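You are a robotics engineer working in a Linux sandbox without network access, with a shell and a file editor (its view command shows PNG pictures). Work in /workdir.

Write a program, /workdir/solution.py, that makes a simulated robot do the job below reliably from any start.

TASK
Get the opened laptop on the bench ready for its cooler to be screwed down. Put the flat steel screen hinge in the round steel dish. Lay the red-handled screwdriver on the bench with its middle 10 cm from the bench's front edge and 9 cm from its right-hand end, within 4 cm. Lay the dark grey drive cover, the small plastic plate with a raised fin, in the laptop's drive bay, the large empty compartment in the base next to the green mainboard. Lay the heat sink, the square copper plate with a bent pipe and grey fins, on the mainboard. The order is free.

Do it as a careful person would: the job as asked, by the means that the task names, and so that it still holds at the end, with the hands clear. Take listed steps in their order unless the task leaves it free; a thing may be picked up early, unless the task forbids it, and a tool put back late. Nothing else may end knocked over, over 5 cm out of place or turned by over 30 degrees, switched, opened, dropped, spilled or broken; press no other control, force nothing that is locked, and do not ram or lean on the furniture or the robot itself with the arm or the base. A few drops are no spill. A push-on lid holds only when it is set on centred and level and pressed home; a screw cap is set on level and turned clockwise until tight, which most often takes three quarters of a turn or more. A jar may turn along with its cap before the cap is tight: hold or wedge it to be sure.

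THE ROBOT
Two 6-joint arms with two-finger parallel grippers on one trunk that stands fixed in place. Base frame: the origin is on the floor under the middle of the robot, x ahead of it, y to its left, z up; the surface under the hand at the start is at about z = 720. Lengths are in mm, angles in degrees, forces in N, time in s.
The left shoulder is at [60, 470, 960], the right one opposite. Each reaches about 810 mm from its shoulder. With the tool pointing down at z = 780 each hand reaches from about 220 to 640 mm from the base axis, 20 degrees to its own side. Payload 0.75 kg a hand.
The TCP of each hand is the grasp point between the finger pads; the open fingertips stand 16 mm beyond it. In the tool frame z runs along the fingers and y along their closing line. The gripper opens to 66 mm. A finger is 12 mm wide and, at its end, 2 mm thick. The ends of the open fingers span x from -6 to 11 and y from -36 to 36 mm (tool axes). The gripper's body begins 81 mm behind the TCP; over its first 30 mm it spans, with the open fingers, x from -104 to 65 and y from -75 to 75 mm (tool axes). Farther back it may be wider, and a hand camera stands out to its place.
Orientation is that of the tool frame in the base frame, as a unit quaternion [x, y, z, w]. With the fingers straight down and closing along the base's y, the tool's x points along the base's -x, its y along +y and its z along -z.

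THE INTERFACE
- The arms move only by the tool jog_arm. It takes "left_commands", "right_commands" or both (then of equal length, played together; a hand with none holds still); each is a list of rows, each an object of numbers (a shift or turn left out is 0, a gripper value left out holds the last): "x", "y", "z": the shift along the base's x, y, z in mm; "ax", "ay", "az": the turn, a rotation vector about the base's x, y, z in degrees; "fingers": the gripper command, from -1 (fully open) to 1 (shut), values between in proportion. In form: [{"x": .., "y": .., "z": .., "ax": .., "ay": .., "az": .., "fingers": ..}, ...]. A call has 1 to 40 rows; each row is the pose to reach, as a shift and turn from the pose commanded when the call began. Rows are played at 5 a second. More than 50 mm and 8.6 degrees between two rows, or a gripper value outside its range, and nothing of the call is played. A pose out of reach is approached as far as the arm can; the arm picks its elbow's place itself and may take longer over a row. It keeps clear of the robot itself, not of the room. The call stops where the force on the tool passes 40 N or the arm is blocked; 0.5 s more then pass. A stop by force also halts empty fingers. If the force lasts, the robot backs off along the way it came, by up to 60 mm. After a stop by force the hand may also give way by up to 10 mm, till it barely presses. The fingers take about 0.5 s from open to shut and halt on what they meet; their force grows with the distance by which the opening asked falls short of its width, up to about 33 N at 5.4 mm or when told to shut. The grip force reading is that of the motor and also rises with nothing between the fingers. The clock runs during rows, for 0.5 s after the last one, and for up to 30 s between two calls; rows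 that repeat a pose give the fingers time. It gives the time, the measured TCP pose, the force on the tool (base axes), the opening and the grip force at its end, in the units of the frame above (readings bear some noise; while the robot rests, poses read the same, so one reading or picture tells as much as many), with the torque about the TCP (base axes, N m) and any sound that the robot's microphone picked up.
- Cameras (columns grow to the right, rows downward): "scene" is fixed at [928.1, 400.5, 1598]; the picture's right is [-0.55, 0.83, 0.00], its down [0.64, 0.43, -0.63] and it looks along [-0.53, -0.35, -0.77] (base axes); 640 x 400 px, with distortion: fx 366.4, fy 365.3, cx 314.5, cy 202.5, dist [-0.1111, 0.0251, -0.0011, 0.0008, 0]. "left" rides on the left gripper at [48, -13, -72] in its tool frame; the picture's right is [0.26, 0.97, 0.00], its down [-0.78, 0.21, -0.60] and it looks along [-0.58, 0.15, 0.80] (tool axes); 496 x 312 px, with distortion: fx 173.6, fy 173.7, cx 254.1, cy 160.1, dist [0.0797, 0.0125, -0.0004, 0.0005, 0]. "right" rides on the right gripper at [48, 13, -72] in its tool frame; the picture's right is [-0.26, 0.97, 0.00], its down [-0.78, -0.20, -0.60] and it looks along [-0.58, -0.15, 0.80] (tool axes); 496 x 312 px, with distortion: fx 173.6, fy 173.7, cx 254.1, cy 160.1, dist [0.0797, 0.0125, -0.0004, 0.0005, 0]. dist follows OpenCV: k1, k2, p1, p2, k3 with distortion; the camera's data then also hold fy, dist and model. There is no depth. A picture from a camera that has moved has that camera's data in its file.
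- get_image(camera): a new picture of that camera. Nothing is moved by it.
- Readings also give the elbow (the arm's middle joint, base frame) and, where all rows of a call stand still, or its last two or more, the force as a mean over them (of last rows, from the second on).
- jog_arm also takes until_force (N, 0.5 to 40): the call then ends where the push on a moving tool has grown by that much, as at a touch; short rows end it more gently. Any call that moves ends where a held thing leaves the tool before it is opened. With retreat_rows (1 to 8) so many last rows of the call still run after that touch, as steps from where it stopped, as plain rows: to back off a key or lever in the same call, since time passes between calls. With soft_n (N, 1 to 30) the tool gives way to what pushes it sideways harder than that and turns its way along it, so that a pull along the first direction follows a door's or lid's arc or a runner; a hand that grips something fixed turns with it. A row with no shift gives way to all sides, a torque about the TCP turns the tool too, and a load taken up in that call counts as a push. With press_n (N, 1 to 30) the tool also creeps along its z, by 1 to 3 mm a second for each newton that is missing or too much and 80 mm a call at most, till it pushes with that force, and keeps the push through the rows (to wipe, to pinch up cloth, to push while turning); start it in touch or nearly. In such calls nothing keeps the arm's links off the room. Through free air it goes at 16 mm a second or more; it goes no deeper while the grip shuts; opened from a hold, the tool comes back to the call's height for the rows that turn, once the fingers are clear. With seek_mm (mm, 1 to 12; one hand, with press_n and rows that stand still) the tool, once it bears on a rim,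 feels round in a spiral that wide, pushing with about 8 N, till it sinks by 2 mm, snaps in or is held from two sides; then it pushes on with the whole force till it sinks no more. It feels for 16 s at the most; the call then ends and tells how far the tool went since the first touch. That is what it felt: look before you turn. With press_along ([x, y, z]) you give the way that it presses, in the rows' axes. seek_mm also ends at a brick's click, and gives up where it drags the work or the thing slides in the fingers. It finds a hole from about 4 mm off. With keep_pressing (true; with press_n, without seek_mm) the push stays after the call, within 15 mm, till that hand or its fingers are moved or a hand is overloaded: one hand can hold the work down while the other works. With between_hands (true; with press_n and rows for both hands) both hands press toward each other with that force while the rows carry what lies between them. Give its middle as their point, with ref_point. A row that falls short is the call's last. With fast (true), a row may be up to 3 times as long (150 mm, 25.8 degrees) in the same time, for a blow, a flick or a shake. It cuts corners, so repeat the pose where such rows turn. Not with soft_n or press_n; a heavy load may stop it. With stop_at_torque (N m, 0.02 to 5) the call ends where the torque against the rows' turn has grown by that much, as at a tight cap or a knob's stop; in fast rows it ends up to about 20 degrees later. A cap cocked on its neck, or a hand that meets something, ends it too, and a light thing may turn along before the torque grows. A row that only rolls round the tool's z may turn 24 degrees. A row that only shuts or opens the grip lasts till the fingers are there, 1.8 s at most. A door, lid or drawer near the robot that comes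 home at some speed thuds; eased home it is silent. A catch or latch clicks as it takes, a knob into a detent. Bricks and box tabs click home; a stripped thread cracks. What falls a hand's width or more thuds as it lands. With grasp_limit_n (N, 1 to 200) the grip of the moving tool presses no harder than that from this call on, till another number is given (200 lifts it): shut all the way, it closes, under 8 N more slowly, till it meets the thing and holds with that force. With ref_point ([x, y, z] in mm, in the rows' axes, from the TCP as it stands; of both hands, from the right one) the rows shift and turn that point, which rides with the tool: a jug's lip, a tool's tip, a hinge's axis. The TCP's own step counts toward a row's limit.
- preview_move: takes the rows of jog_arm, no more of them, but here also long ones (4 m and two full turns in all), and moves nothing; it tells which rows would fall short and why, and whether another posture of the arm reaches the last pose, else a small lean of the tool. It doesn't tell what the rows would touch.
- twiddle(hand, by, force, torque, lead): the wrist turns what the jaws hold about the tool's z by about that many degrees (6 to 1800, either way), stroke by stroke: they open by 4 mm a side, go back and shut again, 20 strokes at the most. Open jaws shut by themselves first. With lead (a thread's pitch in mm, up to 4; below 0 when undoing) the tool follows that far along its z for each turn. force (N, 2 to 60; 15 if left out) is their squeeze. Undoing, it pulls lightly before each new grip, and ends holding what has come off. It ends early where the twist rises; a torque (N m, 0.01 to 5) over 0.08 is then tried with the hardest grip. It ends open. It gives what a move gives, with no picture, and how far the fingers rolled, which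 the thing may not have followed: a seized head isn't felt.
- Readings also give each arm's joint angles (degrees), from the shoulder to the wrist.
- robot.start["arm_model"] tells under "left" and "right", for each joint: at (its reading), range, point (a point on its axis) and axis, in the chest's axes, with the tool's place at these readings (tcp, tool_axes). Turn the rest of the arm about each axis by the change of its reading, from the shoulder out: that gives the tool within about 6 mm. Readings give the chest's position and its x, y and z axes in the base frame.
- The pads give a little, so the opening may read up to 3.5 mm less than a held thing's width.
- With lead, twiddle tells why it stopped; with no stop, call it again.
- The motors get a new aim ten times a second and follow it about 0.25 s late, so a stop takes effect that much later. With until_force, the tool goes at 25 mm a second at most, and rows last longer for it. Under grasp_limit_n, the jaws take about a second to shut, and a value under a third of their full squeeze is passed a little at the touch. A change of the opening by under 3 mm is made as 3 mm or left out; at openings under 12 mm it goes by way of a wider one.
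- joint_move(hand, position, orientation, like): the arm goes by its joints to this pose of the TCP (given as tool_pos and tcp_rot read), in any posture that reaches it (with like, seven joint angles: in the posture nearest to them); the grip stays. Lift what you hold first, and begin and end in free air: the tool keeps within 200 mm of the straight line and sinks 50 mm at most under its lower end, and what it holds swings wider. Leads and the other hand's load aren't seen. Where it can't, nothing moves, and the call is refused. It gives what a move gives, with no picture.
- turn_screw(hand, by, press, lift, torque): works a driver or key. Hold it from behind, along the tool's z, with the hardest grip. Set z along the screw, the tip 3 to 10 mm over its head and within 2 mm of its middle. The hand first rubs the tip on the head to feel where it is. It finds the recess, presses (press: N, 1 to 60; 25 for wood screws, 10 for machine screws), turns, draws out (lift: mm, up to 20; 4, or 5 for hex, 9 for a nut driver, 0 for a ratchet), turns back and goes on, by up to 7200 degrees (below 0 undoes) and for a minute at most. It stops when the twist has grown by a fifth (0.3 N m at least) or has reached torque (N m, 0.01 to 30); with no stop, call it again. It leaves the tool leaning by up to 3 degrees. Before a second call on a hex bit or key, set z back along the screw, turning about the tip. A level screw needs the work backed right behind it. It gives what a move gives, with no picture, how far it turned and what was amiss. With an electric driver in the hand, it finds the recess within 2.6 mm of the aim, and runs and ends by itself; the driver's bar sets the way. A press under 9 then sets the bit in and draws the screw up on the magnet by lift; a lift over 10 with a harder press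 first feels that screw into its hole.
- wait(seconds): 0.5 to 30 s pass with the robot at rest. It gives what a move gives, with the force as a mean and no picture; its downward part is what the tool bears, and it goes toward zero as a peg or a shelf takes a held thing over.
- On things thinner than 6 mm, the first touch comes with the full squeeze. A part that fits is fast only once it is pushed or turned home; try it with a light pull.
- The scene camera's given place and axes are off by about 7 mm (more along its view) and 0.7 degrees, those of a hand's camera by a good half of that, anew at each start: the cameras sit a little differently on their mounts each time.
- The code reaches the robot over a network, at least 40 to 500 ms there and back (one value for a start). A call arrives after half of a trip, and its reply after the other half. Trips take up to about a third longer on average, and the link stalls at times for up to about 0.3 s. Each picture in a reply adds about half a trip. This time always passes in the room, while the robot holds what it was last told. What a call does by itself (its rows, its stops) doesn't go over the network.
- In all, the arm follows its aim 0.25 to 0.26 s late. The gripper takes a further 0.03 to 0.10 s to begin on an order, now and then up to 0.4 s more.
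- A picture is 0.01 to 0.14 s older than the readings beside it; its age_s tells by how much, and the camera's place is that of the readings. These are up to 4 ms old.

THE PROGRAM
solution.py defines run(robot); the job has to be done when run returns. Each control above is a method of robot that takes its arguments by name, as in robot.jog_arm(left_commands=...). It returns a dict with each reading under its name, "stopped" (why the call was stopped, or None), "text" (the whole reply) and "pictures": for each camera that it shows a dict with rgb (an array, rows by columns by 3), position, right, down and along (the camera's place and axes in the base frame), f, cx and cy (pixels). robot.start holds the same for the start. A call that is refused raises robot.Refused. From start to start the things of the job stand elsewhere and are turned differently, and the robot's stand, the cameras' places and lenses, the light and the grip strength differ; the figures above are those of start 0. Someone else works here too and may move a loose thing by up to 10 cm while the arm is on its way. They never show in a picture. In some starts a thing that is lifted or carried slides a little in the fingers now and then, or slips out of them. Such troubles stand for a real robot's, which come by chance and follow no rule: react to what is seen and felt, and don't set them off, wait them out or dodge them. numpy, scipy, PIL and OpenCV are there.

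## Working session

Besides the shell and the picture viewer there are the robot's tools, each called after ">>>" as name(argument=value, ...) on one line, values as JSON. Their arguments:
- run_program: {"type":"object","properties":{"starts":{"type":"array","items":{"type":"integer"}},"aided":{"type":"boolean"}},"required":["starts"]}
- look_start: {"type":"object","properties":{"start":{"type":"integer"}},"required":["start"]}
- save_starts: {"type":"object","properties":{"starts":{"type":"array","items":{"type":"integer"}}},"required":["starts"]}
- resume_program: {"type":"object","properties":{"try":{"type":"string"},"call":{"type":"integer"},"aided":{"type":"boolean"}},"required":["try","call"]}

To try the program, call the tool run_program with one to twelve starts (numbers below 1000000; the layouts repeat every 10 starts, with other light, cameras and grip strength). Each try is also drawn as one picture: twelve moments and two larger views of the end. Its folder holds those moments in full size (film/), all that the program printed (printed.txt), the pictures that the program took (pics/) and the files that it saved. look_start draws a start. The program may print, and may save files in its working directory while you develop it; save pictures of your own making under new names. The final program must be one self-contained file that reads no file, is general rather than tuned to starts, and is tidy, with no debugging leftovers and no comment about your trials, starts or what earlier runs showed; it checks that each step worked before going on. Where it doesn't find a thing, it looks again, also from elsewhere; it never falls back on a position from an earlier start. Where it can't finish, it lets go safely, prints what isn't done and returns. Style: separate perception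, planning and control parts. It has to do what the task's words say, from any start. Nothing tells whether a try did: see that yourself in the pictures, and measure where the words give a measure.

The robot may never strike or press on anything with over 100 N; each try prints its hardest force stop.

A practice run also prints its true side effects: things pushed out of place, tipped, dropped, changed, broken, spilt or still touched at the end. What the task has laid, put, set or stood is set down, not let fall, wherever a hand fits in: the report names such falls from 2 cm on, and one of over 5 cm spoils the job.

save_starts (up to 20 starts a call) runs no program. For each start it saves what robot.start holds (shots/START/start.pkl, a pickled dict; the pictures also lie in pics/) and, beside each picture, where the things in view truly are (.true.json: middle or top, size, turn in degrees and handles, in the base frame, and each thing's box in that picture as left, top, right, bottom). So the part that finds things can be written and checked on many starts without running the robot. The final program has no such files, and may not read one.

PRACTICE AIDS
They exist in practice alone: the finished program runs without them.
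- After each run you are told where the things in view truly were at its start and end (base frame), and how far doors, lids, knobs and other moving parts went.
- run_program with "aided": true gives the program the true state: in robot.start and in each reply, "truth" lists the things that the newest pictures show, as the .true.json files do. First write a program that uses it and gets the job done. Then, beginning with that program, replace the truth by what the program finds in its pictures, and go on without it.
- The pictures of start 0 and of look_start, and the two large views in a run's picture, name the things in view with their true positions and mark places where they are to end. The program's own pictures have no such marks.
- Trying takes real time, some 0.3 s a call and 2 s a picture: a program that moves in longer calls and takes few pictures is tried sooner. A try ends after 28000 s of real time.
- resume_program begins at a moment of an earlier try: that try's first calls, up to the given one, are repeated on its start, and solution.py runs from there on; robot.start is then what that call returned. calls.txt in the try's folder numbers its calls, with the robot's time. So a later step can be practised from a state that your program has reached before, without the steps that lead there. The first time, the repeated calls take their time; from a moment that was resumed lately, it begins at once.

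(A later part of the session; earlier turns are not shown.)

>>> run_program(starts=[8,1], aided=true)

```text
start 8: the program ran to its end; ended at 342 s after 152 calls; force stops 0; side effects: none; picture: runs/017_start8/film.png
truly, at the start (base frame, mm): steel screen hinge middle [365.0, -5.0, 739.0], turned -90.0 degrees; screw dish middle [377.0, -192.0, 741.0], turned -93.0 degrees; red screwdriver middle [538.0, -124.0, 729.0], turned -38.0 degrees; grey drive cover middle [469.0, 505.0, 733.0], turned -148.0 degrees; laptop drive bay top [433.0, 218.0, 723.0], turned -90.0 degrees; copper heat sink middle [416.0, 371.0, 725.0], turned -90.0 degrees; green mainboard middle [424.0, 68.0, 734.0], turned -90.0 degrees; silver fan rotor middle [532.0, 63.0, 743.0], turned to 0.0 degrees (shut 0.0, open 360.0); silver blower fan middle [538.0, 63.0, 742.0], turned -76.0 degrees; opened laptop middle [451.0, 120.0, 731.0], turned -90.0 degrees; laptop screen lid middle [641.0, 119.0, 835.0], turned to 124.0 degrees (shut 0.0, open 124.0)
truly, at the end (base frame, mm): steel screen hinge middle [376.0, -192.0, 737.0], turned -119.0 degrees; screw dish middle [377.0, -192.0, 741.0], turned -93.0 degrees; red screwdriver middle [372.0, -301.0, 728.0], turned -28.0 degrees; grey drive cover middle [429.0, 223.0, 735.0], turned 89.0 degrees; laptop drive bay top [433.0, 218.0, 723.0], turned -90.0 degrees; copper heat sink middle [426.0, 53.0, 742.0], turned 48.0 degrees; green mainboard middle [424.0, 68.0, 734.0], turned -90.0 degrees; white ribbon cable middle [632.0, -331.0, 721.0], its own corners [[598.0, -317.0, 720.0], [659.0, -355.0, 720.0], [666.0, -345.0, 720.0], [605.0, -307.0, 720.0]], 100% lying open; opened laptop middle [451.0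, 120.0, 731.0], turned -90.0 degrees; silver fan lead middle [535.0, 112.0, 745.0]
truly, parts that move: silver fan rotor turns from 0 (shut) to 360 (open) degrees: 0 at the start, 0 to 0 on the way, 0 at the end; laptop screen lid turns from 0 (shut) to 124 (open) degrees: 124 at the start, 124 to 124 on the way, 124 at the end; mainboard start button slides from 0 (shut) to 1 (open) mm: -0 at the start, -0 to -0 on the way, -0 at the end; grey fan rotor turns from 0 (shut) to 360 (open) degrees: 0 at the start, 0 to 0 on the way, 0 at the end
ndish open 66.0 exp [ 376.7 -192.   734.5] y-29 t0 T [ 376. -192.  737.] y-29 t0 z734.0
[75] indish open 66.0 exp [ 376.7 -192.   734.5] y-29 t0 T [ 376. -192.  737.] y-29 t0 z734.0
[77] find dish [ 378.1 -191.2  720. ] y0 t0 q0.59 s0.91  T [ 377. -192.  741.] y-93 t0 z720.0
[79] find screwdriver [ 538.5 -123.4  720. ] y-38 t0 q0.76 s1.00  T [ 538. -124.  729.] y-38 t1 z719.0
[79] plan screwdriver right w18 cost 5.5 lean 0 roll 15 goal [ -74.1 -418.4    0. ] y-29 t0
[81] find screwdriver [ 539. -124.  720.] y-38 t0 q0.71 s0.82  T [ 538. -124.  729.] y-38 t1 z719.0
[85] take open 37.2 miss [ 0.3 -1.1  4.1] f [3.8, 0.2, 14.2]
[88] lifted open 16.8 exp [ 537.7 -125.5  765.6] y-38 t1 T [ 537. -126.  775.] y-38 t1 z764.0
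[90] over goal open 16.7 exp [ 377.5 -301.4  770.8] y-29 t1 T [ 376. -301.  779.] y-29 t1 z767.0
[96] laid open 16.7 miss [-0.1  2.6  1.9] f [-3.6, 0.1, 6.7]
[100] find dish [ 377.7 -190.7  720. ] y0 t0 q0.54 s0.93  T [ 377. -192.  741.] y-93 t0 z720.0
[102] find screwdriver [ 373.4 -300.9  720. ] y-29 t0 q0.71 s1.00  T [ 372. -301.  728.] y-28 t30 z715.0
[105] find heat sink [415.6 369.3 720. ] y-89 t0 q0.63 s1.00  T [416. 371. 725.] y-90 t0 z719.0
[105] plan heat sink left w6.4 cost 22.9 lean 0 roll -5 goal [-22.6 -65.5  15.5] y48 t0
[107] find heat sink [415.5 368.4 720. ] y-90 t0 q0.66 s0.71  T [416. 371. 725.] y-90 t0 z719.0
[112] take open 24.1 miss [ 1.1 -0.5  1.4] f [1.6, 0.0, 7.9]
[115] lifted open 5.0 exp [413.  368.7 766.9] y-90 t1 T [417. 371. 773.] y-90 t0 z767.0
[118] over goal open 5.0 exp [429.4  54.2 785.1] y48 t1 T [426.  54. 790.] y48 t1 z783.0
[124] laid open 5.0 miss [ 0.7 -0.8  1.6] f [-2.3, 2.5, 3.5]
[128] find heat sink [428.   53.4 735.5] y48 t0 q0.62 s0.85  T [426.  53. 742.] y48 t1 z735.0
[130] find drive cover [470.1 504.3 720. ] y-148 t0 q0.80 s1.00  T [469. 505. 733.] y-148 t0 z720.0
[130] plan drive cover left w8.5 cost 3.3 lean 0 roll 0 goal [-24. 102.   3.] y90 t0
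[132] find drive cover [469.6 504.4 720. ] y-149 t0 q0.76 s0.89  T [469. 505. 733.] y-148 t0 z720.0
[136] take open 26.8 miss [-0.1 -0.2  1.8] f [12.6, 2.2, -6.4]
[139] lifted open 5.9 exp [467.4 504.6 766.6] y-149 t0 T [467. 504. 780.] y-149 t0 z767.0
[141] over goal open 5.9 exp [426.1 219.2 775.1] y89 t0 T [426. 219. 788.] y88 t1 z775.0
[147] laid open 5.9 miss [1.5 1.  1.6] f [-4.3, 3.3, 3.8]
[151] find drive cover [429.5 223.  723. ] y89 t0 q0.61 s1.00  T [429. 223. 735.] y89 t0 z722.0
All four things are at their places.
calls 153 pics 49 cpu 54

start 1: the program ran to its end; ended at 368 s after 173 calls; force stops 0; side effects: none; picture: runs/017_start1/film.png
truly, at the start (base frame, mm): steel screen hinge middle [365.0, -55.0, 739.0], turned -90.0 degrees; screw dish middle [383.0, -329.0, 741.0], turned -164.0 degrees; red screwdriver middle [558.0, -172.0, 729.0], turned -38.0 degrees; repair bench top [638.0, 383.0, 720.0], turned -90.0 degrees; grey drive cover middle [567.0, 423.0, 733.0], turned -107.0 degrees; laptop drive bay top [433.0, 168.0, 723.0], turned -90.0 degrees; copper heat sink middle [407.0, 355.0, 725.0], turned 102.0 degrees; green mainboard middle [424.0, 18.0, 734.0], turned -90.0 degrees; opened laptop middle [451.0, 70.0, 731.0], turned -90.0 degrees; laptop screen lid middle [641.0, 69.0, 835.0], turned to 124.0 degrees (shut 0.0, open 124.0); silver fan rotor middle [532.0, 13.0, 743.0], turned to 0.0 degrees (shut 0.0, open 360.0); silver blower fan middle [538.0, 13.0, 742.0], turned -76.0 degrees
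truly, at the end (base frame, mm): steel screen hinge middle [354.0, -307.0, 737.0], turned -119.0 degrees; screw dish middle [351.0, -307.0, 741.0], turned -156.0 degrees; red screwdriver middle [430.0, -367.0, 728.0], turned 27.0 degrees; repair bench top [638.0, 383.0, 720.0], turned -90.0 degrees; grey drive cover middle [439.0, 165.0, 735.0], turned -90.0 degrees; laptop drive bay top [433.0, 168.0, 723.0], turned -90.0 degrees; copper heat sink middle [431.0, 1.0, 742.0], turned 47.0 degrees; green mainboard middle [424.0, 18.0, 734.0], turned -90.0 degrees; white ribbon cable middle [632.0, -381.0, 721.0], its own corners [[598.0, -367.0, 720.0], [659.0, -405.0, 720.0], [666.0, -395.0, 720.0], [605.0, -357.0, 720.0]], 100% lying open
truly, parts that move: laptop screen lid turns from 0 (shut) to 124 (open) degrees: 124 at the start, 124 to 124 on the way, 124 at the end; silver fan rotor turns from 0 (shut) to 360 (open) degrees: 0 at the start, 0 to 0 on the way, 0 at the end; mainboard start button slides from 0 (shut) to 1 (open) mm: -0 at the start, -0 to -0 on the way, -0 at the end; grey fan rotor turns from 0 (shut) to 360 (open) degrees: 0 at the start, 0 to 0 on the way, 0 at the end
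xp [ 362.2 -308.7  734.5] y-29 t0 T [ 354. -307.  737.] y-29 t0 z734.0
[100] indish open 66.1 exp [ 362.2 -308.7  734.5] y-29 t0 T [ 354. -307.  737.] y-29 t0 z734.0
[102] find dish [ 356.3 -308.2  720. ] y0 t0 q0.49 s0.91  T [ 351. -307.  741.] y-156 t0 z720.0
[104] find screwdriver [ 564.3 -173.7  720. ] y-38 t0 q0.66 s1.00  T [ 558. -172.  729.] y-38 t1 z719.0
[104] plan screwdriver right w18 cost 16.0 lean 0 roll 15 goal [ -17.7 -435.9    0. ] y27 t0
[106] find screwdriver [ 565.5 -174.7  720. ] y-38 t0 q0.59 s0.83  T [ 558. -172.  729.] y-38 t1 z719.0
[108] take open 36.4 miss [0.3 1.1 7.7] f [-14.0, -6.4, 9.9]
[111] lifted open 16.8 exp [ 561.6 -176.4  759.2] y-38 t1 T [ 558. -172.  772.] y-36 t1 z761.0
[113] over goal open 16.8 exp [ 433.1 -371.2  769.9] y27 t1 T [ 428. -368.  781.] y28 t1 z771.0
[119] laid open 16.4 miss [-1.8 -0.8 -0.6] f [-8.4, -0.6, 3.6]
[123] find dish [ 356.7 -308.2  720. ] y0 t0 q0.41 s0.89  T [ 351. -307.  741.] y-156 t0 z720.0
[125] find screwdriver [ 435.3 -367.9  720. ] y27 t0 q0.59 s1.00  T [ 430. -367.  728.] y27 t30 z715.0
[128] find heat sink [418.5 356.  720. ] y103 t0 q0.57 s0.92  T [407. 355. 725.] y102 t0 z719.0
[128] plan heat sink left w28 cost 5.2 lean 8 roll 0 goal [-22.6 -65.5  15.5] y48 t0
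[130] find heat sink [419.4 356.1 720. ] y103 t0 q0.61 s0.70  T [407. 355. 725.] y102 t0 z719.0
[133] take open 45.8 miss [0.  0.4 2.2] f [6.1, -0.3, 4.8]
[136] lifted open 27.3 exp [418.8 355.6 767.8] y103 t0 T [407. 356. 773.] y103 t0 z767.0
[138] over goal open 27.3 exp [434.3   1.9 789.5] y47 t0 T [428.   3. 794.] y46 t0 z787.0
[145] laid open 27.3 miss [ 1.2 -3.   2. ] f [7.1, -6.3, 3.5]
[149] find heat sink [440.2   0.2 735.5] y47 t0 q0.71 s1.00  T [431.   1. 742.] y47 t1 z735.0
[151] find drive cover [579.9 419.7 720. ] y-107 t0 q0.82 s1.00  T [567. 423. 733.] y-107 t0 z720.0
[151] plan drive cover left w8.5 cost 2.0 lean 0 roll 0 goal [-12.  94.   3.] y-90 t0
[153] find drive cover [578.4 420.9 720. ] y-107 t0 q0.82 s0.94  T [567. 423. 733.] y-107 t0 z720.0
[158] take open 26.9 miss [-1.2  1.4 -0.7] f [-10.4, -0.3, 5.1]
[161] lifted open 5.2 exp [576.  422.  766.2] y-107 t0 T [564. 423. 783.] y-107 t3 z768.0
[163] over goal open 4.9 exp [445.5 163.3 775.6] y-90 t0 T [437. 163. 790.] y-90 t4 z775.0
[168] laid open 4.9 miss [-1.4  2.5  1.7] f [-6.5, 3.9, 5.0]
[172] find drive cover [448.8 163.7 723. ] y-90 t0 q0.73 s1.00  T [439. 165. 735.] y-90 t0 z722.0
All four things are at their places.
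calls 174 pics 53 cpu 57
```

```bash
cd /workdir; ls; ls runs | tail -20; head -c 6000 runs/017_start1/printed.txt; wc -l src/* dev/*.py
```

```text
__pycache__
dev
pics
runs
shots
solution.py
src
start0
004_start0
005_start0
005_start18
005_start2
005_start9
006_start0
006_start3
007_start2
008_start0
009_start4
010_start0
010_start4
011_start0
012_start0
013_start0
014_start0
015_start0
016_start0
017_start1
017_start8
[18] no board left 8
[40] bench 3 [ 317.5 -435.4  720. ] y-3 t0 laptop [459.2  68.3 720. ] y-0 t0 T [451.0, 70.0, 731.0] [array([-3.7,  0.4,  3.9]), array([-2.7, -0.9,  2. ])] [array([ 0.1, -0.2, -0.3]), array([-0. ,  0.3, -0. ])]
[42] find dish [ 388.  -330.2  720. ] y0 t0 q0.41 s0.82  T [ 383. -329.  741.] y-164 t0 z720.0
[44] find dish [ 388.  -330.2  720. ] y0 t0 q0.48 s0.88  T [ 383. -329.  741.] y-164 t0 z720.0
[44] plan dish right w5 cost 1.9 lean 0 roll 0 goal [-101.7 -378.7    0. ] y0 t0
[46] find dish [ 387.5 -330.5  720. ] y0 t0 q0.51 s0.77  T [ 383. -329.  741.] y-164 t0 z720.0
[50] take open 23.4 miss [ 0.5 -1.   1.9] f [-2.8, -0.3, 5.5]
[54] dragged open 5.6 miss [-1.3 -0.6  1. ] f [0.0, -5.6, 13.1]
[58] find dish [ 363.4 -315.8  720. ] y0 t0 q0.47 s0.93  T [ 358. -315.  741.] y-157 t0 z720.0
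[58] plan dish right w5 cost 1.8 lean 0 roll 0 goal [-101.7 -378.7    0. ] y0 t0
[60] find dish [ 363.  -316.4  720. ] y0 t0 q0.53 s0.77  T [ 358. -315.  741.] y-157 t0 z720.0
[64] take open 23.4 miss [-1.6 -2.  -0.2] f [-4.6, -2.7, 4.8]
[67] dragged open 5.2 miss [-0.6  0.5  1.7] f [6.2, 1.0, -3.0]
[71] find dish [ 356.5 -308.2  720. ] y0 t0 q0.45 s0.90  T [ 351. -307.  741.] y-156 t0 z720.0
[73] find hinge NONE  T [365. -55. 739.] y0 t0 z736.0
[73]   !! WRONG hinge
[73] plan hinge right w18.3 cost 1.5 lean 0 roll 0 goal [ -99.1 -376.9   14.5] y-29 t0
[75] find hinge [371.1 -55.8 735.5] y-0 t0 q0.66 s1.00  T [365. -55. 739.] y0 t0 z736.0
[78] take open 36.0 miss [-0.4 -1.3  1.3] f [-4.3, -5.8, 5.1]
[81] lifted open 17.1 exp [370.1 -56.3 781.9] y0 t0 T [365. -55. 787.] y0 t0 z783.0
[83] over goal open 17.1 exp [ 353.2 -307.6  782.8] y-29 t1 T [ 350. -307.  786.] y-29 t1 z782.0
[83] find dish [ 355.8 -308.1  720. ] y0 t0 q0.69 s0.51  T [ 351. -307.  741.] y-156 t0 z720.0
[88] laid open 17.1 miss [ 1.  -0.7  2.3] f [-0.8, 0.3, 5.3]
[92] find dish [ 356.5 -307.7  720. ] y0 t0 q0.51 s0.88  T [ 351. -307.  741.] y-156 t0 z720.0
[94] find hinge NONE  T [ 354. -307.  737.] y-29 t0 z734.0
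[94]   !! WRONG hinge
[96] indish open 66.1 exp [ 362.2 -308.7  734.5] y-29 t0 T [ 354. -307.  737.] y-29 t0 z734.0
[98] indish open 66.1 exp [ 362.2 -308.7  734.5] y-29 t0 T [ 354. -307.  737.] y-29 t0 z734.0
[100] indish open 66.1 exp [ 362.2 -308.7  734.5] y-29 t0 T [ 354. -307.  737.] y-29 t0 z734.0
[102] find dish [ 356.3 -308.2  720. ] y0 t0 q0.49 s0.91  T [ 351. -307.  741.] y-156 t0 z720.0
[104] find screwdriver [ 564.3 -173.7  720. ] y-38 t0 q0.66 s1.00  T [ 558. -172.  729.] y-38 t1 z719.0
[104] plan screwdriver right w18 cost 16.0 lean 0 roll 15 goal [ -17.7 -435.9    0. ] y27 t0
[106] find screwdriver [ 565.5 -174.7  720. ] y-38 t0 q0.59 s0.83  T [ 558. -172.  729.] y-38 t1 z719.0
[108] take open 36.4 miss [0.3 1.1 7.7] f [-14.0, -6.4, 9.9]
[111] lifted open 16.8 exp [ 561.6 -176.4  759.2] y-38 t1 T [ 558. -172.  772.] y-36 t1 z761.0
[113] over goal open 16.8 exp [ 433.1 -371.2  769.9] y27 t1 T [ 428. -368.  781.] y28 t1 z771.0
[119] laid open 16.4 miss [-1.8 -0.8 -0.6] f [-8.4, -0.6, 3.6]
[123] find dish [ 356.7 -308.2  720. ] y0 t0 q0.41 s0.89  T [ 351. -307.  741.] y-156 t0 z720.0
[125] find screwdriver [ 435.3 -367.9  720. ] y27 t0 q0.59 s1.00  T [ 430. -367.  728.] y27 t30 z715.0
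[128] find heat sink [418.5 356.  720. ] y103 t0 q0.57 s0.92  T [407. 355. 725.] y102 t0 z719.0
[128] plan heat sink left w28 cost 5.2 lean 8 roll 0 goal [-22.6 -65.5  15.5] y48 t0
[130] find heat sink [419.4 356.1 720. ] y103 t0 q0.61 s0.70  T [407. 355. 725.] y102 t0 z719.0
[133] take open 45.8 miss [0.  0.4 2.2] f [6.1, -0.3, 4.8]
[136] lifted open 27.3 exp [418.8 355.6 767.8] y103 t0 T [407. 356. 773.] y103 t0 z767.0
[138] over goal open 27.3 exp [434.3   1.9 789.5] y47 t0 T [428.   3. 794.] y46 t0 z787.0
[145] laid open 27.3 miss [ 1.2 -3.   2. ] f [7.1, -6.3, 3.5]
[149] find heat sink [440.2   0.2 735.5] y47 t0 q0.71 s1.00  T [431.   1. 742.] y47 t1 z735.0
[151] find drive cover [579.9 419.7 720. ] y-107 t0 q0.82 s1.00  T [567. 423. 733.] y-107 t0 z720.0
[151] plan drive cover left w8.5 cost 2.0 lean 0 roll 0 goal [-12.  94.   3.] y-90 t0
[153] find drive cover [578.4 420.9 720. ] y-107 t0 q0.82 s0.94  T [567. 423. 733.] y-107 t0 z720.0
[158] take open 26.9 miss [-1.2  1.4 -0.7] f [-10.4, -0.3, 5.1]
[161] lifted open 5.2 exp [576.  422.  766.2] y-107 t0 T [564. 423. 783.] y-107 t3 z768.0
[163] over goal open 4.9 exp [445.5 163.3 775.6] y-90 t0 T [437. 163. 790.] y-90 t4 z775.0
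[168] laid open 4.9 miss [-1.4  2.5  1.7] f [-6.5, 3.9, 5.0]
[172] find drive cover [448.8 163.7 723. ] y-90 t0 q0.73 s1.00  T [439. 165. 735.] y-90 t0 z722.0
All four things are at their places.
calls 174 pics 53 cpu 57
    23 src/00_head.py
   207 src/10_geometry.py
    41 src/20_shapes.py
   129 src/21_things.py
    31 src/22_room.py
   111 src/30_picture.py
   113 src/31_board.py
   150 src/32_outline.py
    70 src/33_calib.py
    30 src/34_bench.py
   134 src/35_eyes.py
   137 src/50_plan.py
   100 src/51_tasks.py
   145 src/60_arm.py
   258 src/70_job.py
  1601 dev/_sol.py
    40 dev/base.py
    40 dev/base2.py
     5 dev/build.py
    87 dev/dbg.py
    20 dev/e1.py
    15 dev/e2.py
     6 dev/e3.py
     8 dev/e4.py
    26 dev/geo.py
    25 dev/kin.py
    26 dev/lib.py
    16 dev/mont.py
    12 dev/proxy.py
    16 dev/rbuild.py
    20 dev/replay.py
    10 dev/t1.py
    26 dev/t10.py
    12 dev/t11.py
    19 dev/t12.py
    10 dev/t13.py
    20 dev/t2.py
    23 dev/t20.py
    54 dev/t21.py
    21 dev/t22.py
    75 dev/t23.py
    10 dev/t24.py
    25 dev/t25.py
    24 dev/t26.py
    29 dev/t27.py
     6 dev/t28.py
    25 dev/t29.py
    52 dev/t3.py
     5 dev/t30.py
     4 dev/t31.py
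     3 dev/t32.py
    28 dev/t33.py
     9 dev/t34.py
    62 dev/t4.py
    22 dev/t40.py
     9 dev/t41.py
    26 dev/t42.py
    14 dev/t43.py
    14 dev/t44.py
     7 dev/t45.py
    16 dev/t5.py
    35 dev/t50.py
    33 dev/t51.py
     9 dev/t52.py
    18 dev/t53.py
    29 dev/t54.py
    42 dev/t6.py
    22 dev/t60.py
    27 dev/t61.py
    10 dev/t62.py
    25 dev/t7.py
    10 dev/t8.py
    18 dev/t9.py
    12 dev/tt.py
    14 dev/ve.py
    65 dev/x1.py
    48 dev/x2.py
    26 dev/x3.py
  4745 total
```

```bash
cd /workdir; cat src/00_head* src/10_geometry* src/20_shapes* src/21_things* src/22_room*
```

```text
"""Get the opened laptop ready for its cooler.

The hinge goes into the dish, the screwdriver to its place near the bench's corner, the drive
cover into the drive bay and the heat sink onto the mainboard.

Parts of this file: geometry, shapes of the things, perception, planning, control, the job.
Lengths are in mm and angles in degrees; a pose is a 4 x 4 matrix in the base frame.
"""
import copy
from dataclasses import dataclass
from functools import cache, cached_property

import cv2
import numpy as np
from scipy.optimize import least_squares
from scipy.spatial.transform import Rotation

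HANDS = ("left", "right")
BENCH_Z = 720.0
HOVER = 50.0  # how high over its grasp or goal the hand stops to look
FINGER_GAP = 9.0  # the room on each side of a thing between the fingers that go round it


# ======================================================================================
# Geometry
# ======================================================================================

def pose(position=(0, 0, 0), turn=(0, 0, 0)):
    """The pose with this position and rotation vector; rows of them give as many poses."""
    position, turn = np.broadcast_arrays(position, turn)
    result = np.tile(np.eye(4), turn.shape[:-1] + (1, 1))
    result[..., :3, :3] = Rotation.from_rotvec(np.radians(turn)).as_matrix()
    result[..., :3, 3] = position
    return result


def flat_pose(x, y, yaw, z=BENCH_Z):
    return pose((x, y, z), (0, 0, yaw))


def shifted(base, shift):
    """The pose moved along the base's axes."""
    return pose(shift) @ base


def raised(base, height):
    return shifted(base, (0, 0, height))


def levelled(frame, z):
    """The pose laid flat at this height."""
    return flat_pose(*frame[:2, 3], yaw_of(frame), z)


def apart(first, second):
    """How far two poses are from each other, seen from above."""
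    return norm(first[..., :2, 3] - second[..., :2, 3])


def tilt_of(frame):
    return np.degrees(np.arccos(np.clip(frame[2, 2], -1, 1)))


def inverse(poses):
    return np.linalg.inv(poses)


def transform(frame, points):
    """The points in the base frame; with many frames, one set of points for each."""
    origin = frame[:3, 3] if frame.ndim == 2 else frame[:, None, :3, 3]
    return np.asarray(points, float) @ np.swapaxes(frame[..., :3, :3], -1, -2) + origin


def turn_of(poses):
    return Rotation.from_matrix(poses[..., :3, :3]).as_rotvec(degrees=True)


def yaw_of(frame):
    return np.degrees(np.arctan2(frame[1, 0], frame[0, 0]))


def wrap(angle, period=360.0):
    return (angle + period / 2) % period - period / 2


def norm(vectors):
    return np.linalg.norm(vectors, axis=-1)


def at_height(points, z):
    """Points of the plane as points in space."""
    points = np.asarray(points, float)
    return np.concatenate([points, np.broadcast_to(z, points.shape[:-1])[..., None]], -1)


def tool_down(position, yaw=0.0, lean=0.0, roll=0.0):
    """A tool pose with the fingers down; lean tips them away from the hand's camera."""
    return (pose(position, (0, 0, yaw)) @ pose(turn=(roll, 0, 0)) @ pose(turn=(0, 180 - lean, 0)))


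class Chain:
    """The kinematics of one arm, for many postures at once."""

    MOVING = [0, 1, 3, 4, 5, 6]

    def __init__(self, model, chest):
        self.home = np.array(model["at"])[self.MOVING]
        self.limits = np.array(model["range"])[self.MOVING]
        self.points = np.array(model["point"])[self.MOVING] + chest
        axes = np.array(model["axis"])[self.MOVING]
        self.axes = axes / norm(axes)[:, None]
        self.cross = np.cross(np.eye(3), self.axes[:, None])
        self.tool = pose(np.add(model["tcp"], chest))
        self.tool[:3, :3] = Rotation.from_matrix(np.transpose(model["tool_axes"])).as_matrix()

    def links(self, joints):
        """The tool's poses, and a point and the direction of each joint's axis."""
        angles = np.radians(np.atleast_2d(joints) - self.home)[..., None, None]
        steps = np.zeros(angles.shape[:2] + (4, 4))
        turns = (np.eye(3) + np.sin(angles) * self.cross
                 + (1 - np.cos(angles)) * (self.cross @ self.cross))
        steps[..., :3, :3] = turns
        steps[..., :3, 3] = self.points - (turns @ self.points[..., None])[..., 0]
        steps[..., 3, 3] = 1
        for joint in range(1, 6):
            steps[:, joint] = steps[:, joint - 1] @ steps[:, joint]
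        points = (steps[..., :3, :3] @ self.points[..., None])[..., 0] + steps[..., :3, 3]
        axes = (steps[..., :3, :3] @ self.axes[..., None])[..., 0]
        return steps[:, 5] @ self.tool, points, axes

    def forward(self, joints):
        tools = self.links(joints)[0]
        return tools[0] if np.ndim(joints) == 1 else tools

    def solve(self, targets, seed, free=np.ones(6, bool), lever=200.0):
        """The joint angles nearest to the seed for these poses, and what they miss them by.

        Only the free joints move; a turn counts as much as the shift it makes at the lever's end.
        """
        targets = np.reshape(targets, (-1, 4, 4))
        joints = np.broadcast_to(seed, (len(targets), 6)).astype(float)
        for _ in range(25):
            tools, points, axes = self.links(joints)
            twist = np.radians(turn_of(targets @ inverse(tools)))
            error = np.hstack([targets[:, :3, 3] - tools[:, :3, 3], lever * twist])
            if norm(error).max() < 0.01:
                break
            rates = np.concatenate([np.cross(axes, tools[:, None, :3, 3] - points), lever * axes], 2)
            rates *= free[:, None]
            normal = rates @ rates.transpose(0, 2, 1) + 20 * np.eye(6)
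            step = np.degrees(np.linalg.solve(normal, rates @ error[..., None])[..., 0])
            joints = joints + step / np.maximum(1, np.abs(step).max(1, keepdims=True) / 25)
        return joints, norm(error)

    def posture(self, targets):
        """The same, in the arm's usual posture with the elbow up and the fingers down."""
        targets = np.reshape(targets, (-1, 4, 4))
        seeds = np.tile(self.home, (len(targets), 1))
        bearings = [np.degrees(np.arctan2(*(place - self.points[0]).T[1::-1]))
                    for place in (targets[:, :3, 3], self.tool[:3, 3])]
        seeds[:, 0] += (bearings[0] - bearings[1]) * np.sign(self.axes[0, 2])
        turn = targets @ inverse(self.forward(seeds))
        seeds[:, 5] += np.degrees(np.arctan2(turn[:, 1, 0], turn[:, 0, 0])) * np.sign(self.axes[5, 2])
        joints, misses = self.solve(targets, seeds)
        return wrap(joints), misses

    def line(self, start, end, step):
        """Postures on the way: the TCP goes straight and eases in, the hand turns with the joints."""
        first, last = self.forward([start, end])[:, :3, 3]
        count = max(int(1.25 * max(norm(last - first) / step, np.abs(end - start).max() / 7)) + 1, 4)
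        shares = np.arange(1, count + 1)[:, None] / count
        shares = (shares + np.sin(shares * np.pi / 2) ** 2) / 2
        seeds = start + shares * (end - start)
        poses = self.forward(seeds)
        poses[:, :3, 3] = first + shares * (last - first)
        return self.solve(poses, seeds)[0]


def convex_order(points):
    """The indices of the corners of these points' hull in the plane, anticlockwise."""
    return cv2.convexHull(np.float32(points), returnPoints=False)[:, 0]


def rectangle(x, y, size_x, size_y):
    return np.array([(-1, -1), (1, -1), (1, 1), (-1, 1)]) * (size_x / 2, size_y / 2) + (x, y)


def circle(radius, count=24):
    angles = np.linspace(0, 2 * np.pi, count, endpoint=False)
    return radius * np.stack([np.cos(angles), np.sin(angles)], -1)


def prism(outline, bottom, top):
    return np.vstack([at_height(outline, bottom), at_height(outline, top)])


def rod(start, end, radius, end_radius=None):
    """A round bar that is not upright."""
    side = np.cross(np.subtract(end, start), (0, 0, 1))
    up = np.cross(side, np.subtract(end, start))
    ring = circle(1, 8) @ np.array([side / norm(side), up / norm(up)])
    return np.vstack([start + radius * ring, end + (end_radius or radius) * ring])


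@dataclass
class Block:
    """A box about its frame's origin, with its sides pushed out by the rounding."""
    frame: np.ndarray
    size: tuple
    rounding: float = 0.0

    def on(self, base):
        return Block(base @ self.frame, self.size, self.rounding)

    @property
    def corners(self):
        x, y, z = self.size
        return transform(self.frame, prism(rectangle(0, 0, x, y), -z / 2, z / 2))

    def beside(self, points):
        """The distance from the sides alone; below zero over, under or in the block."""
        beyond = np.abs(transform(inverse(self.frame), points)[..., :2]) - np.divide(self.size[:2], 2)
        return norm(np.maximum(beyond, 0)) + np.minimum(beyond.max(-1), 0) - self.rounding

    def distance(self, points):
        flat = self.beside(points)
        up = np.abs((points - self.frame[:3, 3]) @ self.frame[:3, 2]) - self.size[2] / 2
        return np.hypot(np.maximum(flat, 0), np.maximum(up, 0)) + np.minimum(np.maximum(flat, up), 0)


# ======================================================================================
# Shapes of the things
# ======================================================================================

# The laptop's frame lies on the bench under the middle of its base, x towards the screen.
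LAPTOP_BASE = Block(pose((0, 0, 12)), (251, 340, 24))
LAPTOP_LID = Block(pose((190, 0, 110), (0, 34, 0)), (14, 344, 228))
BAY = Block(pose((-18, 98, 13)), (96, 116, 20))
START_BUTTON = Block(pose((55, -19, 18)), (14, 14, 8))
BOARD_Z, BAY_Z = 15.5, 3.0
BOARD_OUTLINE = np.array([
    (68, 61), (64.2, -30), (57, -87.5), (47.5, -95), (43.5, -107.5), (47.5, -121.2), (57.5, -128),
    (58.2, -148.2), (25, -149.5), (24.5, -163), (14, -163), (14, -153), (-105, -153), (-105, -163),
    (-121, -163), (-121, -54), (-56.2, -50.8), (-39.5, -31.2), (-38, 29), (30.5, 29.5), (32, 40),
    (41.2, 42), (43, 61)])
SOCKET_OUTLINE = np.array([
    (4.7, -88), (4.7, -140), (-4.7, -140), (-8.8, -134.2), (-26.5, -134.2), (-30.5, -140),
    (-40, -140), (-40, -88), (-30.5, -88), (-26.5, -94.2), (-8.8, -94.2), (-4.7, -88)])
SOCKET_WINDOW = (-17.9, -113.9, 22.2, 24.5)
STEEL_STRIP = (90, 50.6, 42, 161)
# Landmarks: x, y and height above the board, and for the dark patches their size.
DARK_PATCHES = np.array([
    (38.6, -9.7, 0.2, 12, 12), (3.5, 8, 0.3, 14.5, 14), (-23.8, -11.9, 0.5, 6, 20),
    (-25.6, -38.5, 0.3, 6, 6), (-40.7, -58, 0.2, 7, 18), (20.5, -30, 0.2, 6.5, 5),
    (46.7, -66.1, 0, 6, 6), (36.7, -138, -0.5, 7, 7), (50.8, -142.3, -0.7, 5.5, 5.5),
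    (-44.4, -132.1, 0, 8, 6), (-77.7, -70, 0.3, 8.5, 9), (-95.4, -139.9, 0, 10, 9),
    (56.4, 32.2, 0.3, 6, 6), (91.2, 121.5, 1.3, 9.5, 10), (104.8, 67.8, 0.6, 3.5, 8.5),
    (73.9, 56.5, 0.7, 2.5, 7.5)])
COPPER_RINGS = np.array([
    (49.4, 50.2, 0.2), (-50.7, -84, -0.2), (-113.9, -59.9, 0.1), (-111.6, -155.8, -0.6)])
SCREW_BOSSES = np.array([
    (38.2, 163.3, -1.2), (48.4, 105.5, -1.8), (-110.2, 147.2, -0.6), (-110, 82.1, -1.1),
    (-114.2, 24.2, -1.6)])
SOCKET_HOLES = np.array([
    (-0.2, -88, 0.7), (-0.2, -139.9, 0.4), (-35.5, -88, 0.8), (-35.5, -140, 0.4)])

# The bench's frame lies at its front right corner; behind its front strip it is not free.
BENCH_FIXTURES = (Block(pose((381, 16, 90)), (40, 40, 180)), Block(pose((383, 881, 90)), (40, 40, 180)),
                  Block(pose((545, 745, 35)), (310, 290, 70)))
ROBOT_SLAB = Block(pose((0, 0, 813)), (370, 1220, 42))

# What sets a part off from its ground: the weights of being redder, darker and brighter.
RED, REDDER, DARKER, BRIGHTER = (0.6, 0, 0), (1.3, 0, 0), (0, 1, 0), (0, 0, 1.5)
GREY = (1, 1, 0)


@dataclass
class Grip:
    """Where the fingertips go in a thing's frame, the tool's yaw, and the thing's width there.

    The tool may roll so far; on letting go the fingers open by the gap on each side.
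    """
    point: tuple
    yaw: float
    width: float
    roll: float = 5.0
    gap: float = FINGER_GAP
    cost: float = 0.0

    @property
    def wide(self):
        return self.width + 2 * FINGER_GAP

    @property
    def loose(self):
        return self.width + 2 * self.gap


@dataclass(eq=False)
class Thing:
    """Convex parts with their tints, in a frame that lies under the thing's middle.

    A match of its outline counts from the quality "sure" on; grain is the step of a search, and
    a hand's camera looks at the thing from the viewing distance.
    The window is a patch that shows where its outlines overlap, as a floor does through a rim.
    """
    name: str
    parts: list
    grips: tuple = ()
    sure: float = 0.5
    grain: float = 3.0
    viewing: float = 220.0
    window: tuple = ()
    is_round: bool = False

    @cached_property
    def corners(self):
        return np.vstack([corners for corners, _ in self.parts])

    @cached_property
    def block(self):
        low, high = self.corners.min(0), self.corners.max(0)
        if self.is_round:
            return Block(pose((low + high) / 2), (0, 0, high[2]), high[0])
        return Block(pose((low + high) / 2), tuple(high - low))


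def hinge():
    steel = REDDER
    leaves = ([(32.7, 15), (21.7, -22.4), (10.8, -12.7), (13.6, 1.2), (17.6, 6.5), (27.3, 14.4)],
              [(17.6, 6.5), (13.6, 1.2), (4.8, 3.8), (5.8, 7.3)],
              [(-0.1, 21.8), (-0.1, 11.3), (-12.9, 9.6), (-19.5, 16.5), (-13.9, 21.8)],
              [(-12.9, 9.6), (-14.8, -1.8), (-25.8, -1.8), (-27.9, 8.5), (-19.5, 16.5)],
              [(-19.5, 16.5), (-21, 8.5), (-32.9, 8.5), (-32.9, 16.5)])
    parts = [(prism(leaf, 0.5, 1.7), steel) for leaf in leaves]
    parts += [(rod((2.8, 22.2, 3.6), (2.8, 12, 3.6), 3.1), GREY),
              (rod((2.8, 12, 3.6), (2.8, 4.1, 3.6), 1.8), steel)]
    return Thing("hinge", parts, (Grip((2, 13.1, 2), 0, 18.3),), sure=0.5, grain=1.5, viewing=175)


def drive_cover():
    foot, flange = rectangle(-8.8, -31, 81.3, 3), rectangle(6, -28.3, 88, 8.5)
    parts = [(prism(rectangle(-8.8, 0, 81.3, 65), 0, 2.5), DARKER),
             (np.vstack([at_height(foot, 0), prism(flange, 23, 26)]), DARKER)]
    return Thing("drive cover", parts, (Grip((-3, -28.3, 11), 0, 8.5),), sure=0.6)


def heat_sink():
    bends = at_height([(-9, -34), (21, -33.5), (34, -31), (42, -25.5), (46.5, -15), (48.5, 3)], 3.5)
    parts = [(prism(rectangle(-31.5, -34.5, 45, 45), 0, 5), REDDER),
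             (prism(rectangle(49, 30, 28, 54), 0, 12), GREY)]
    parts += [(rod(start, end, 3.2), REDDER) for start, end in zip(bends, bends[1:])]
    grips = (Grip((49, 14, 1.5), 90, 28), Grip((-22, -34.5, -1), 0, 45, cost=15),
             Grip((15, -33.5, -1), 0, 6.4, cost=15))
    return Thing("heat sink", parts, grips)


def screwdriver():
    sections = [(0.5, 6), (6, 7.5), (18, 5.3), (32, 9.3), (66, 9.3), (73, 5)]
    parts = [(rod((x0, 0, 9.3), (x1, 0, 9.3), r0, r1), RED)
             for (x0, r0), (x1, r1) in zip(sections, sections[1:])]
    parts.append((rod((-72, 0, 8), (0.5, 0, 9), 2), DARKER))
    return Thing("screwdriver", parts, (Grip((40, 0, 0.5), 0, 18, roll=15, gap=5),))


DISH_FLOOR = 14.5


def screw_dish():
    def ring(radius, z):
        return at_height(circle(radius, 36), z)

    bowl = np.vstack([ring(52, 0), ring(65, DISH_FLOOR), ring(74.5, 42)])
    window = [(ring(62.5, DISH_FLOOR), BRIGHTER), (ring(70, 42), BRIGHTER)]
    grips = tuple(Grip((x, y, 31), np.degrees(np.arctan2(y, x)) + 90, 5) for x, y in circle(71, 12))
    return Thing("dish", [(bowl, DARKER)], grips, sure=0.3, viewing=250, window=window, is_round=True)


HINGE, COVER, SINK, SCREWDRIVER, DISH = hinge(), drive_cover(), heat_sink(), screwdriver(), screw_dish()

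# A finger in the tool's frame, with y counted from its pad.
FINGER = np.array([(-2.3, 0, 16), (-2.3, 2.7, 16), (7.3, 0, 16), (7.3, 2.7, 16), (-29.3, 7.5, -58),
                   (-17.3, 34.8, -58), (24.3, 7.5, -58), (22.3, 34.8, -58)])
KNUCKLE = rod((21.9, 6.6, -51.4), (21.9, 47.8, -51.4), 7)
FINGERTIP = np.array([2.5, 0, 16])
FULL_OPENING = 66.0


def both_fingers(part, opening):
    return [(part + (0, opening / 2, 0)) * (1, side, 1) for side in (-1, 1)]


# Balls that cover the hand: the middle in the tool's frame, the radius, and the finger it rides on.
HAND_BALLS = np.array([
    (2.5, 2, 11, 5.5, 1), (1.5, 5, 0, 9, 1), (1, 9, -14, 13, 1), (0, 14, -32, 19, 1), (-2, 22, -55, 27, 1),
    (-1, 20, -87, 33, 0), (-1, 55, -87, 33, 0), (50, 13, -80, 21, 0), (-60, 0, -115, 32, 0),
    (-92, 0, -115, 32, 0), (0, 0, -125, 36, 0), (0, 0, -165, 36, 0), (0, 0, -205, 40, 0)])
HAND_BALLS = np.unique(np.vstack([HAND_BALLS, HAND_BALLS * (1, -1, 1, 1, -1)]), axis=0)


class Room:
    """Where the laptop, the bench and the loose things are, as far as that is known."""

    def __init__(self, laptop):
        self.laptop, self.bench, self.places = laptop, None, {}

    def ground(self, point, thing=None):
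        """What a thing with its middle over this point lies on, and that surface's height."""
        point = at_height(point[:2], BENCH_Z)
        if thing is not DISH and DISH in self.places and norm(self.places[DISH][:2, 3] - point[:2]) < 60:
            return DISH, BENCH_Z + DISH_FLOOR
        if LAPTOP_BASE.on(self.laptop).beside(point) < 0:
            return "base", BENCH_Z + (BAY_Z if BAY.on(self.laptop).beside(point) < 0 else BOARD_Z)
        return "bench", BENCH_Z

    def laid(self, thing, place):
        """The thing's pose, lying flat on what is under this one."""
        return levelled(place, self.ground(place[:3, 3], thing)[1])

    def tall_blocks(self):
        fixtures = [] if self.bench is None else [block.on(self.bench) for block in BENCH_FIXTURES]
        return [ROBOT_SLAB, LAPTOP_LID.on(self.laptop), *fixtures]

    def distance(self, points, without=()):
        """How far points are from all that stands in the room, but for what is named."""
        low = {thing: thing.block.on(place) for thing, place in self.places.items()}
        low.update(base=LAPTOP_BASE.on(self.laptop), button=START_BUTTON.on(self.laptop))
        blocks = self.tall_blocks() + [block for key, block in low.items() if key not in without]
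        return np.min([block.distance(points) for block in blocks], 0)
```

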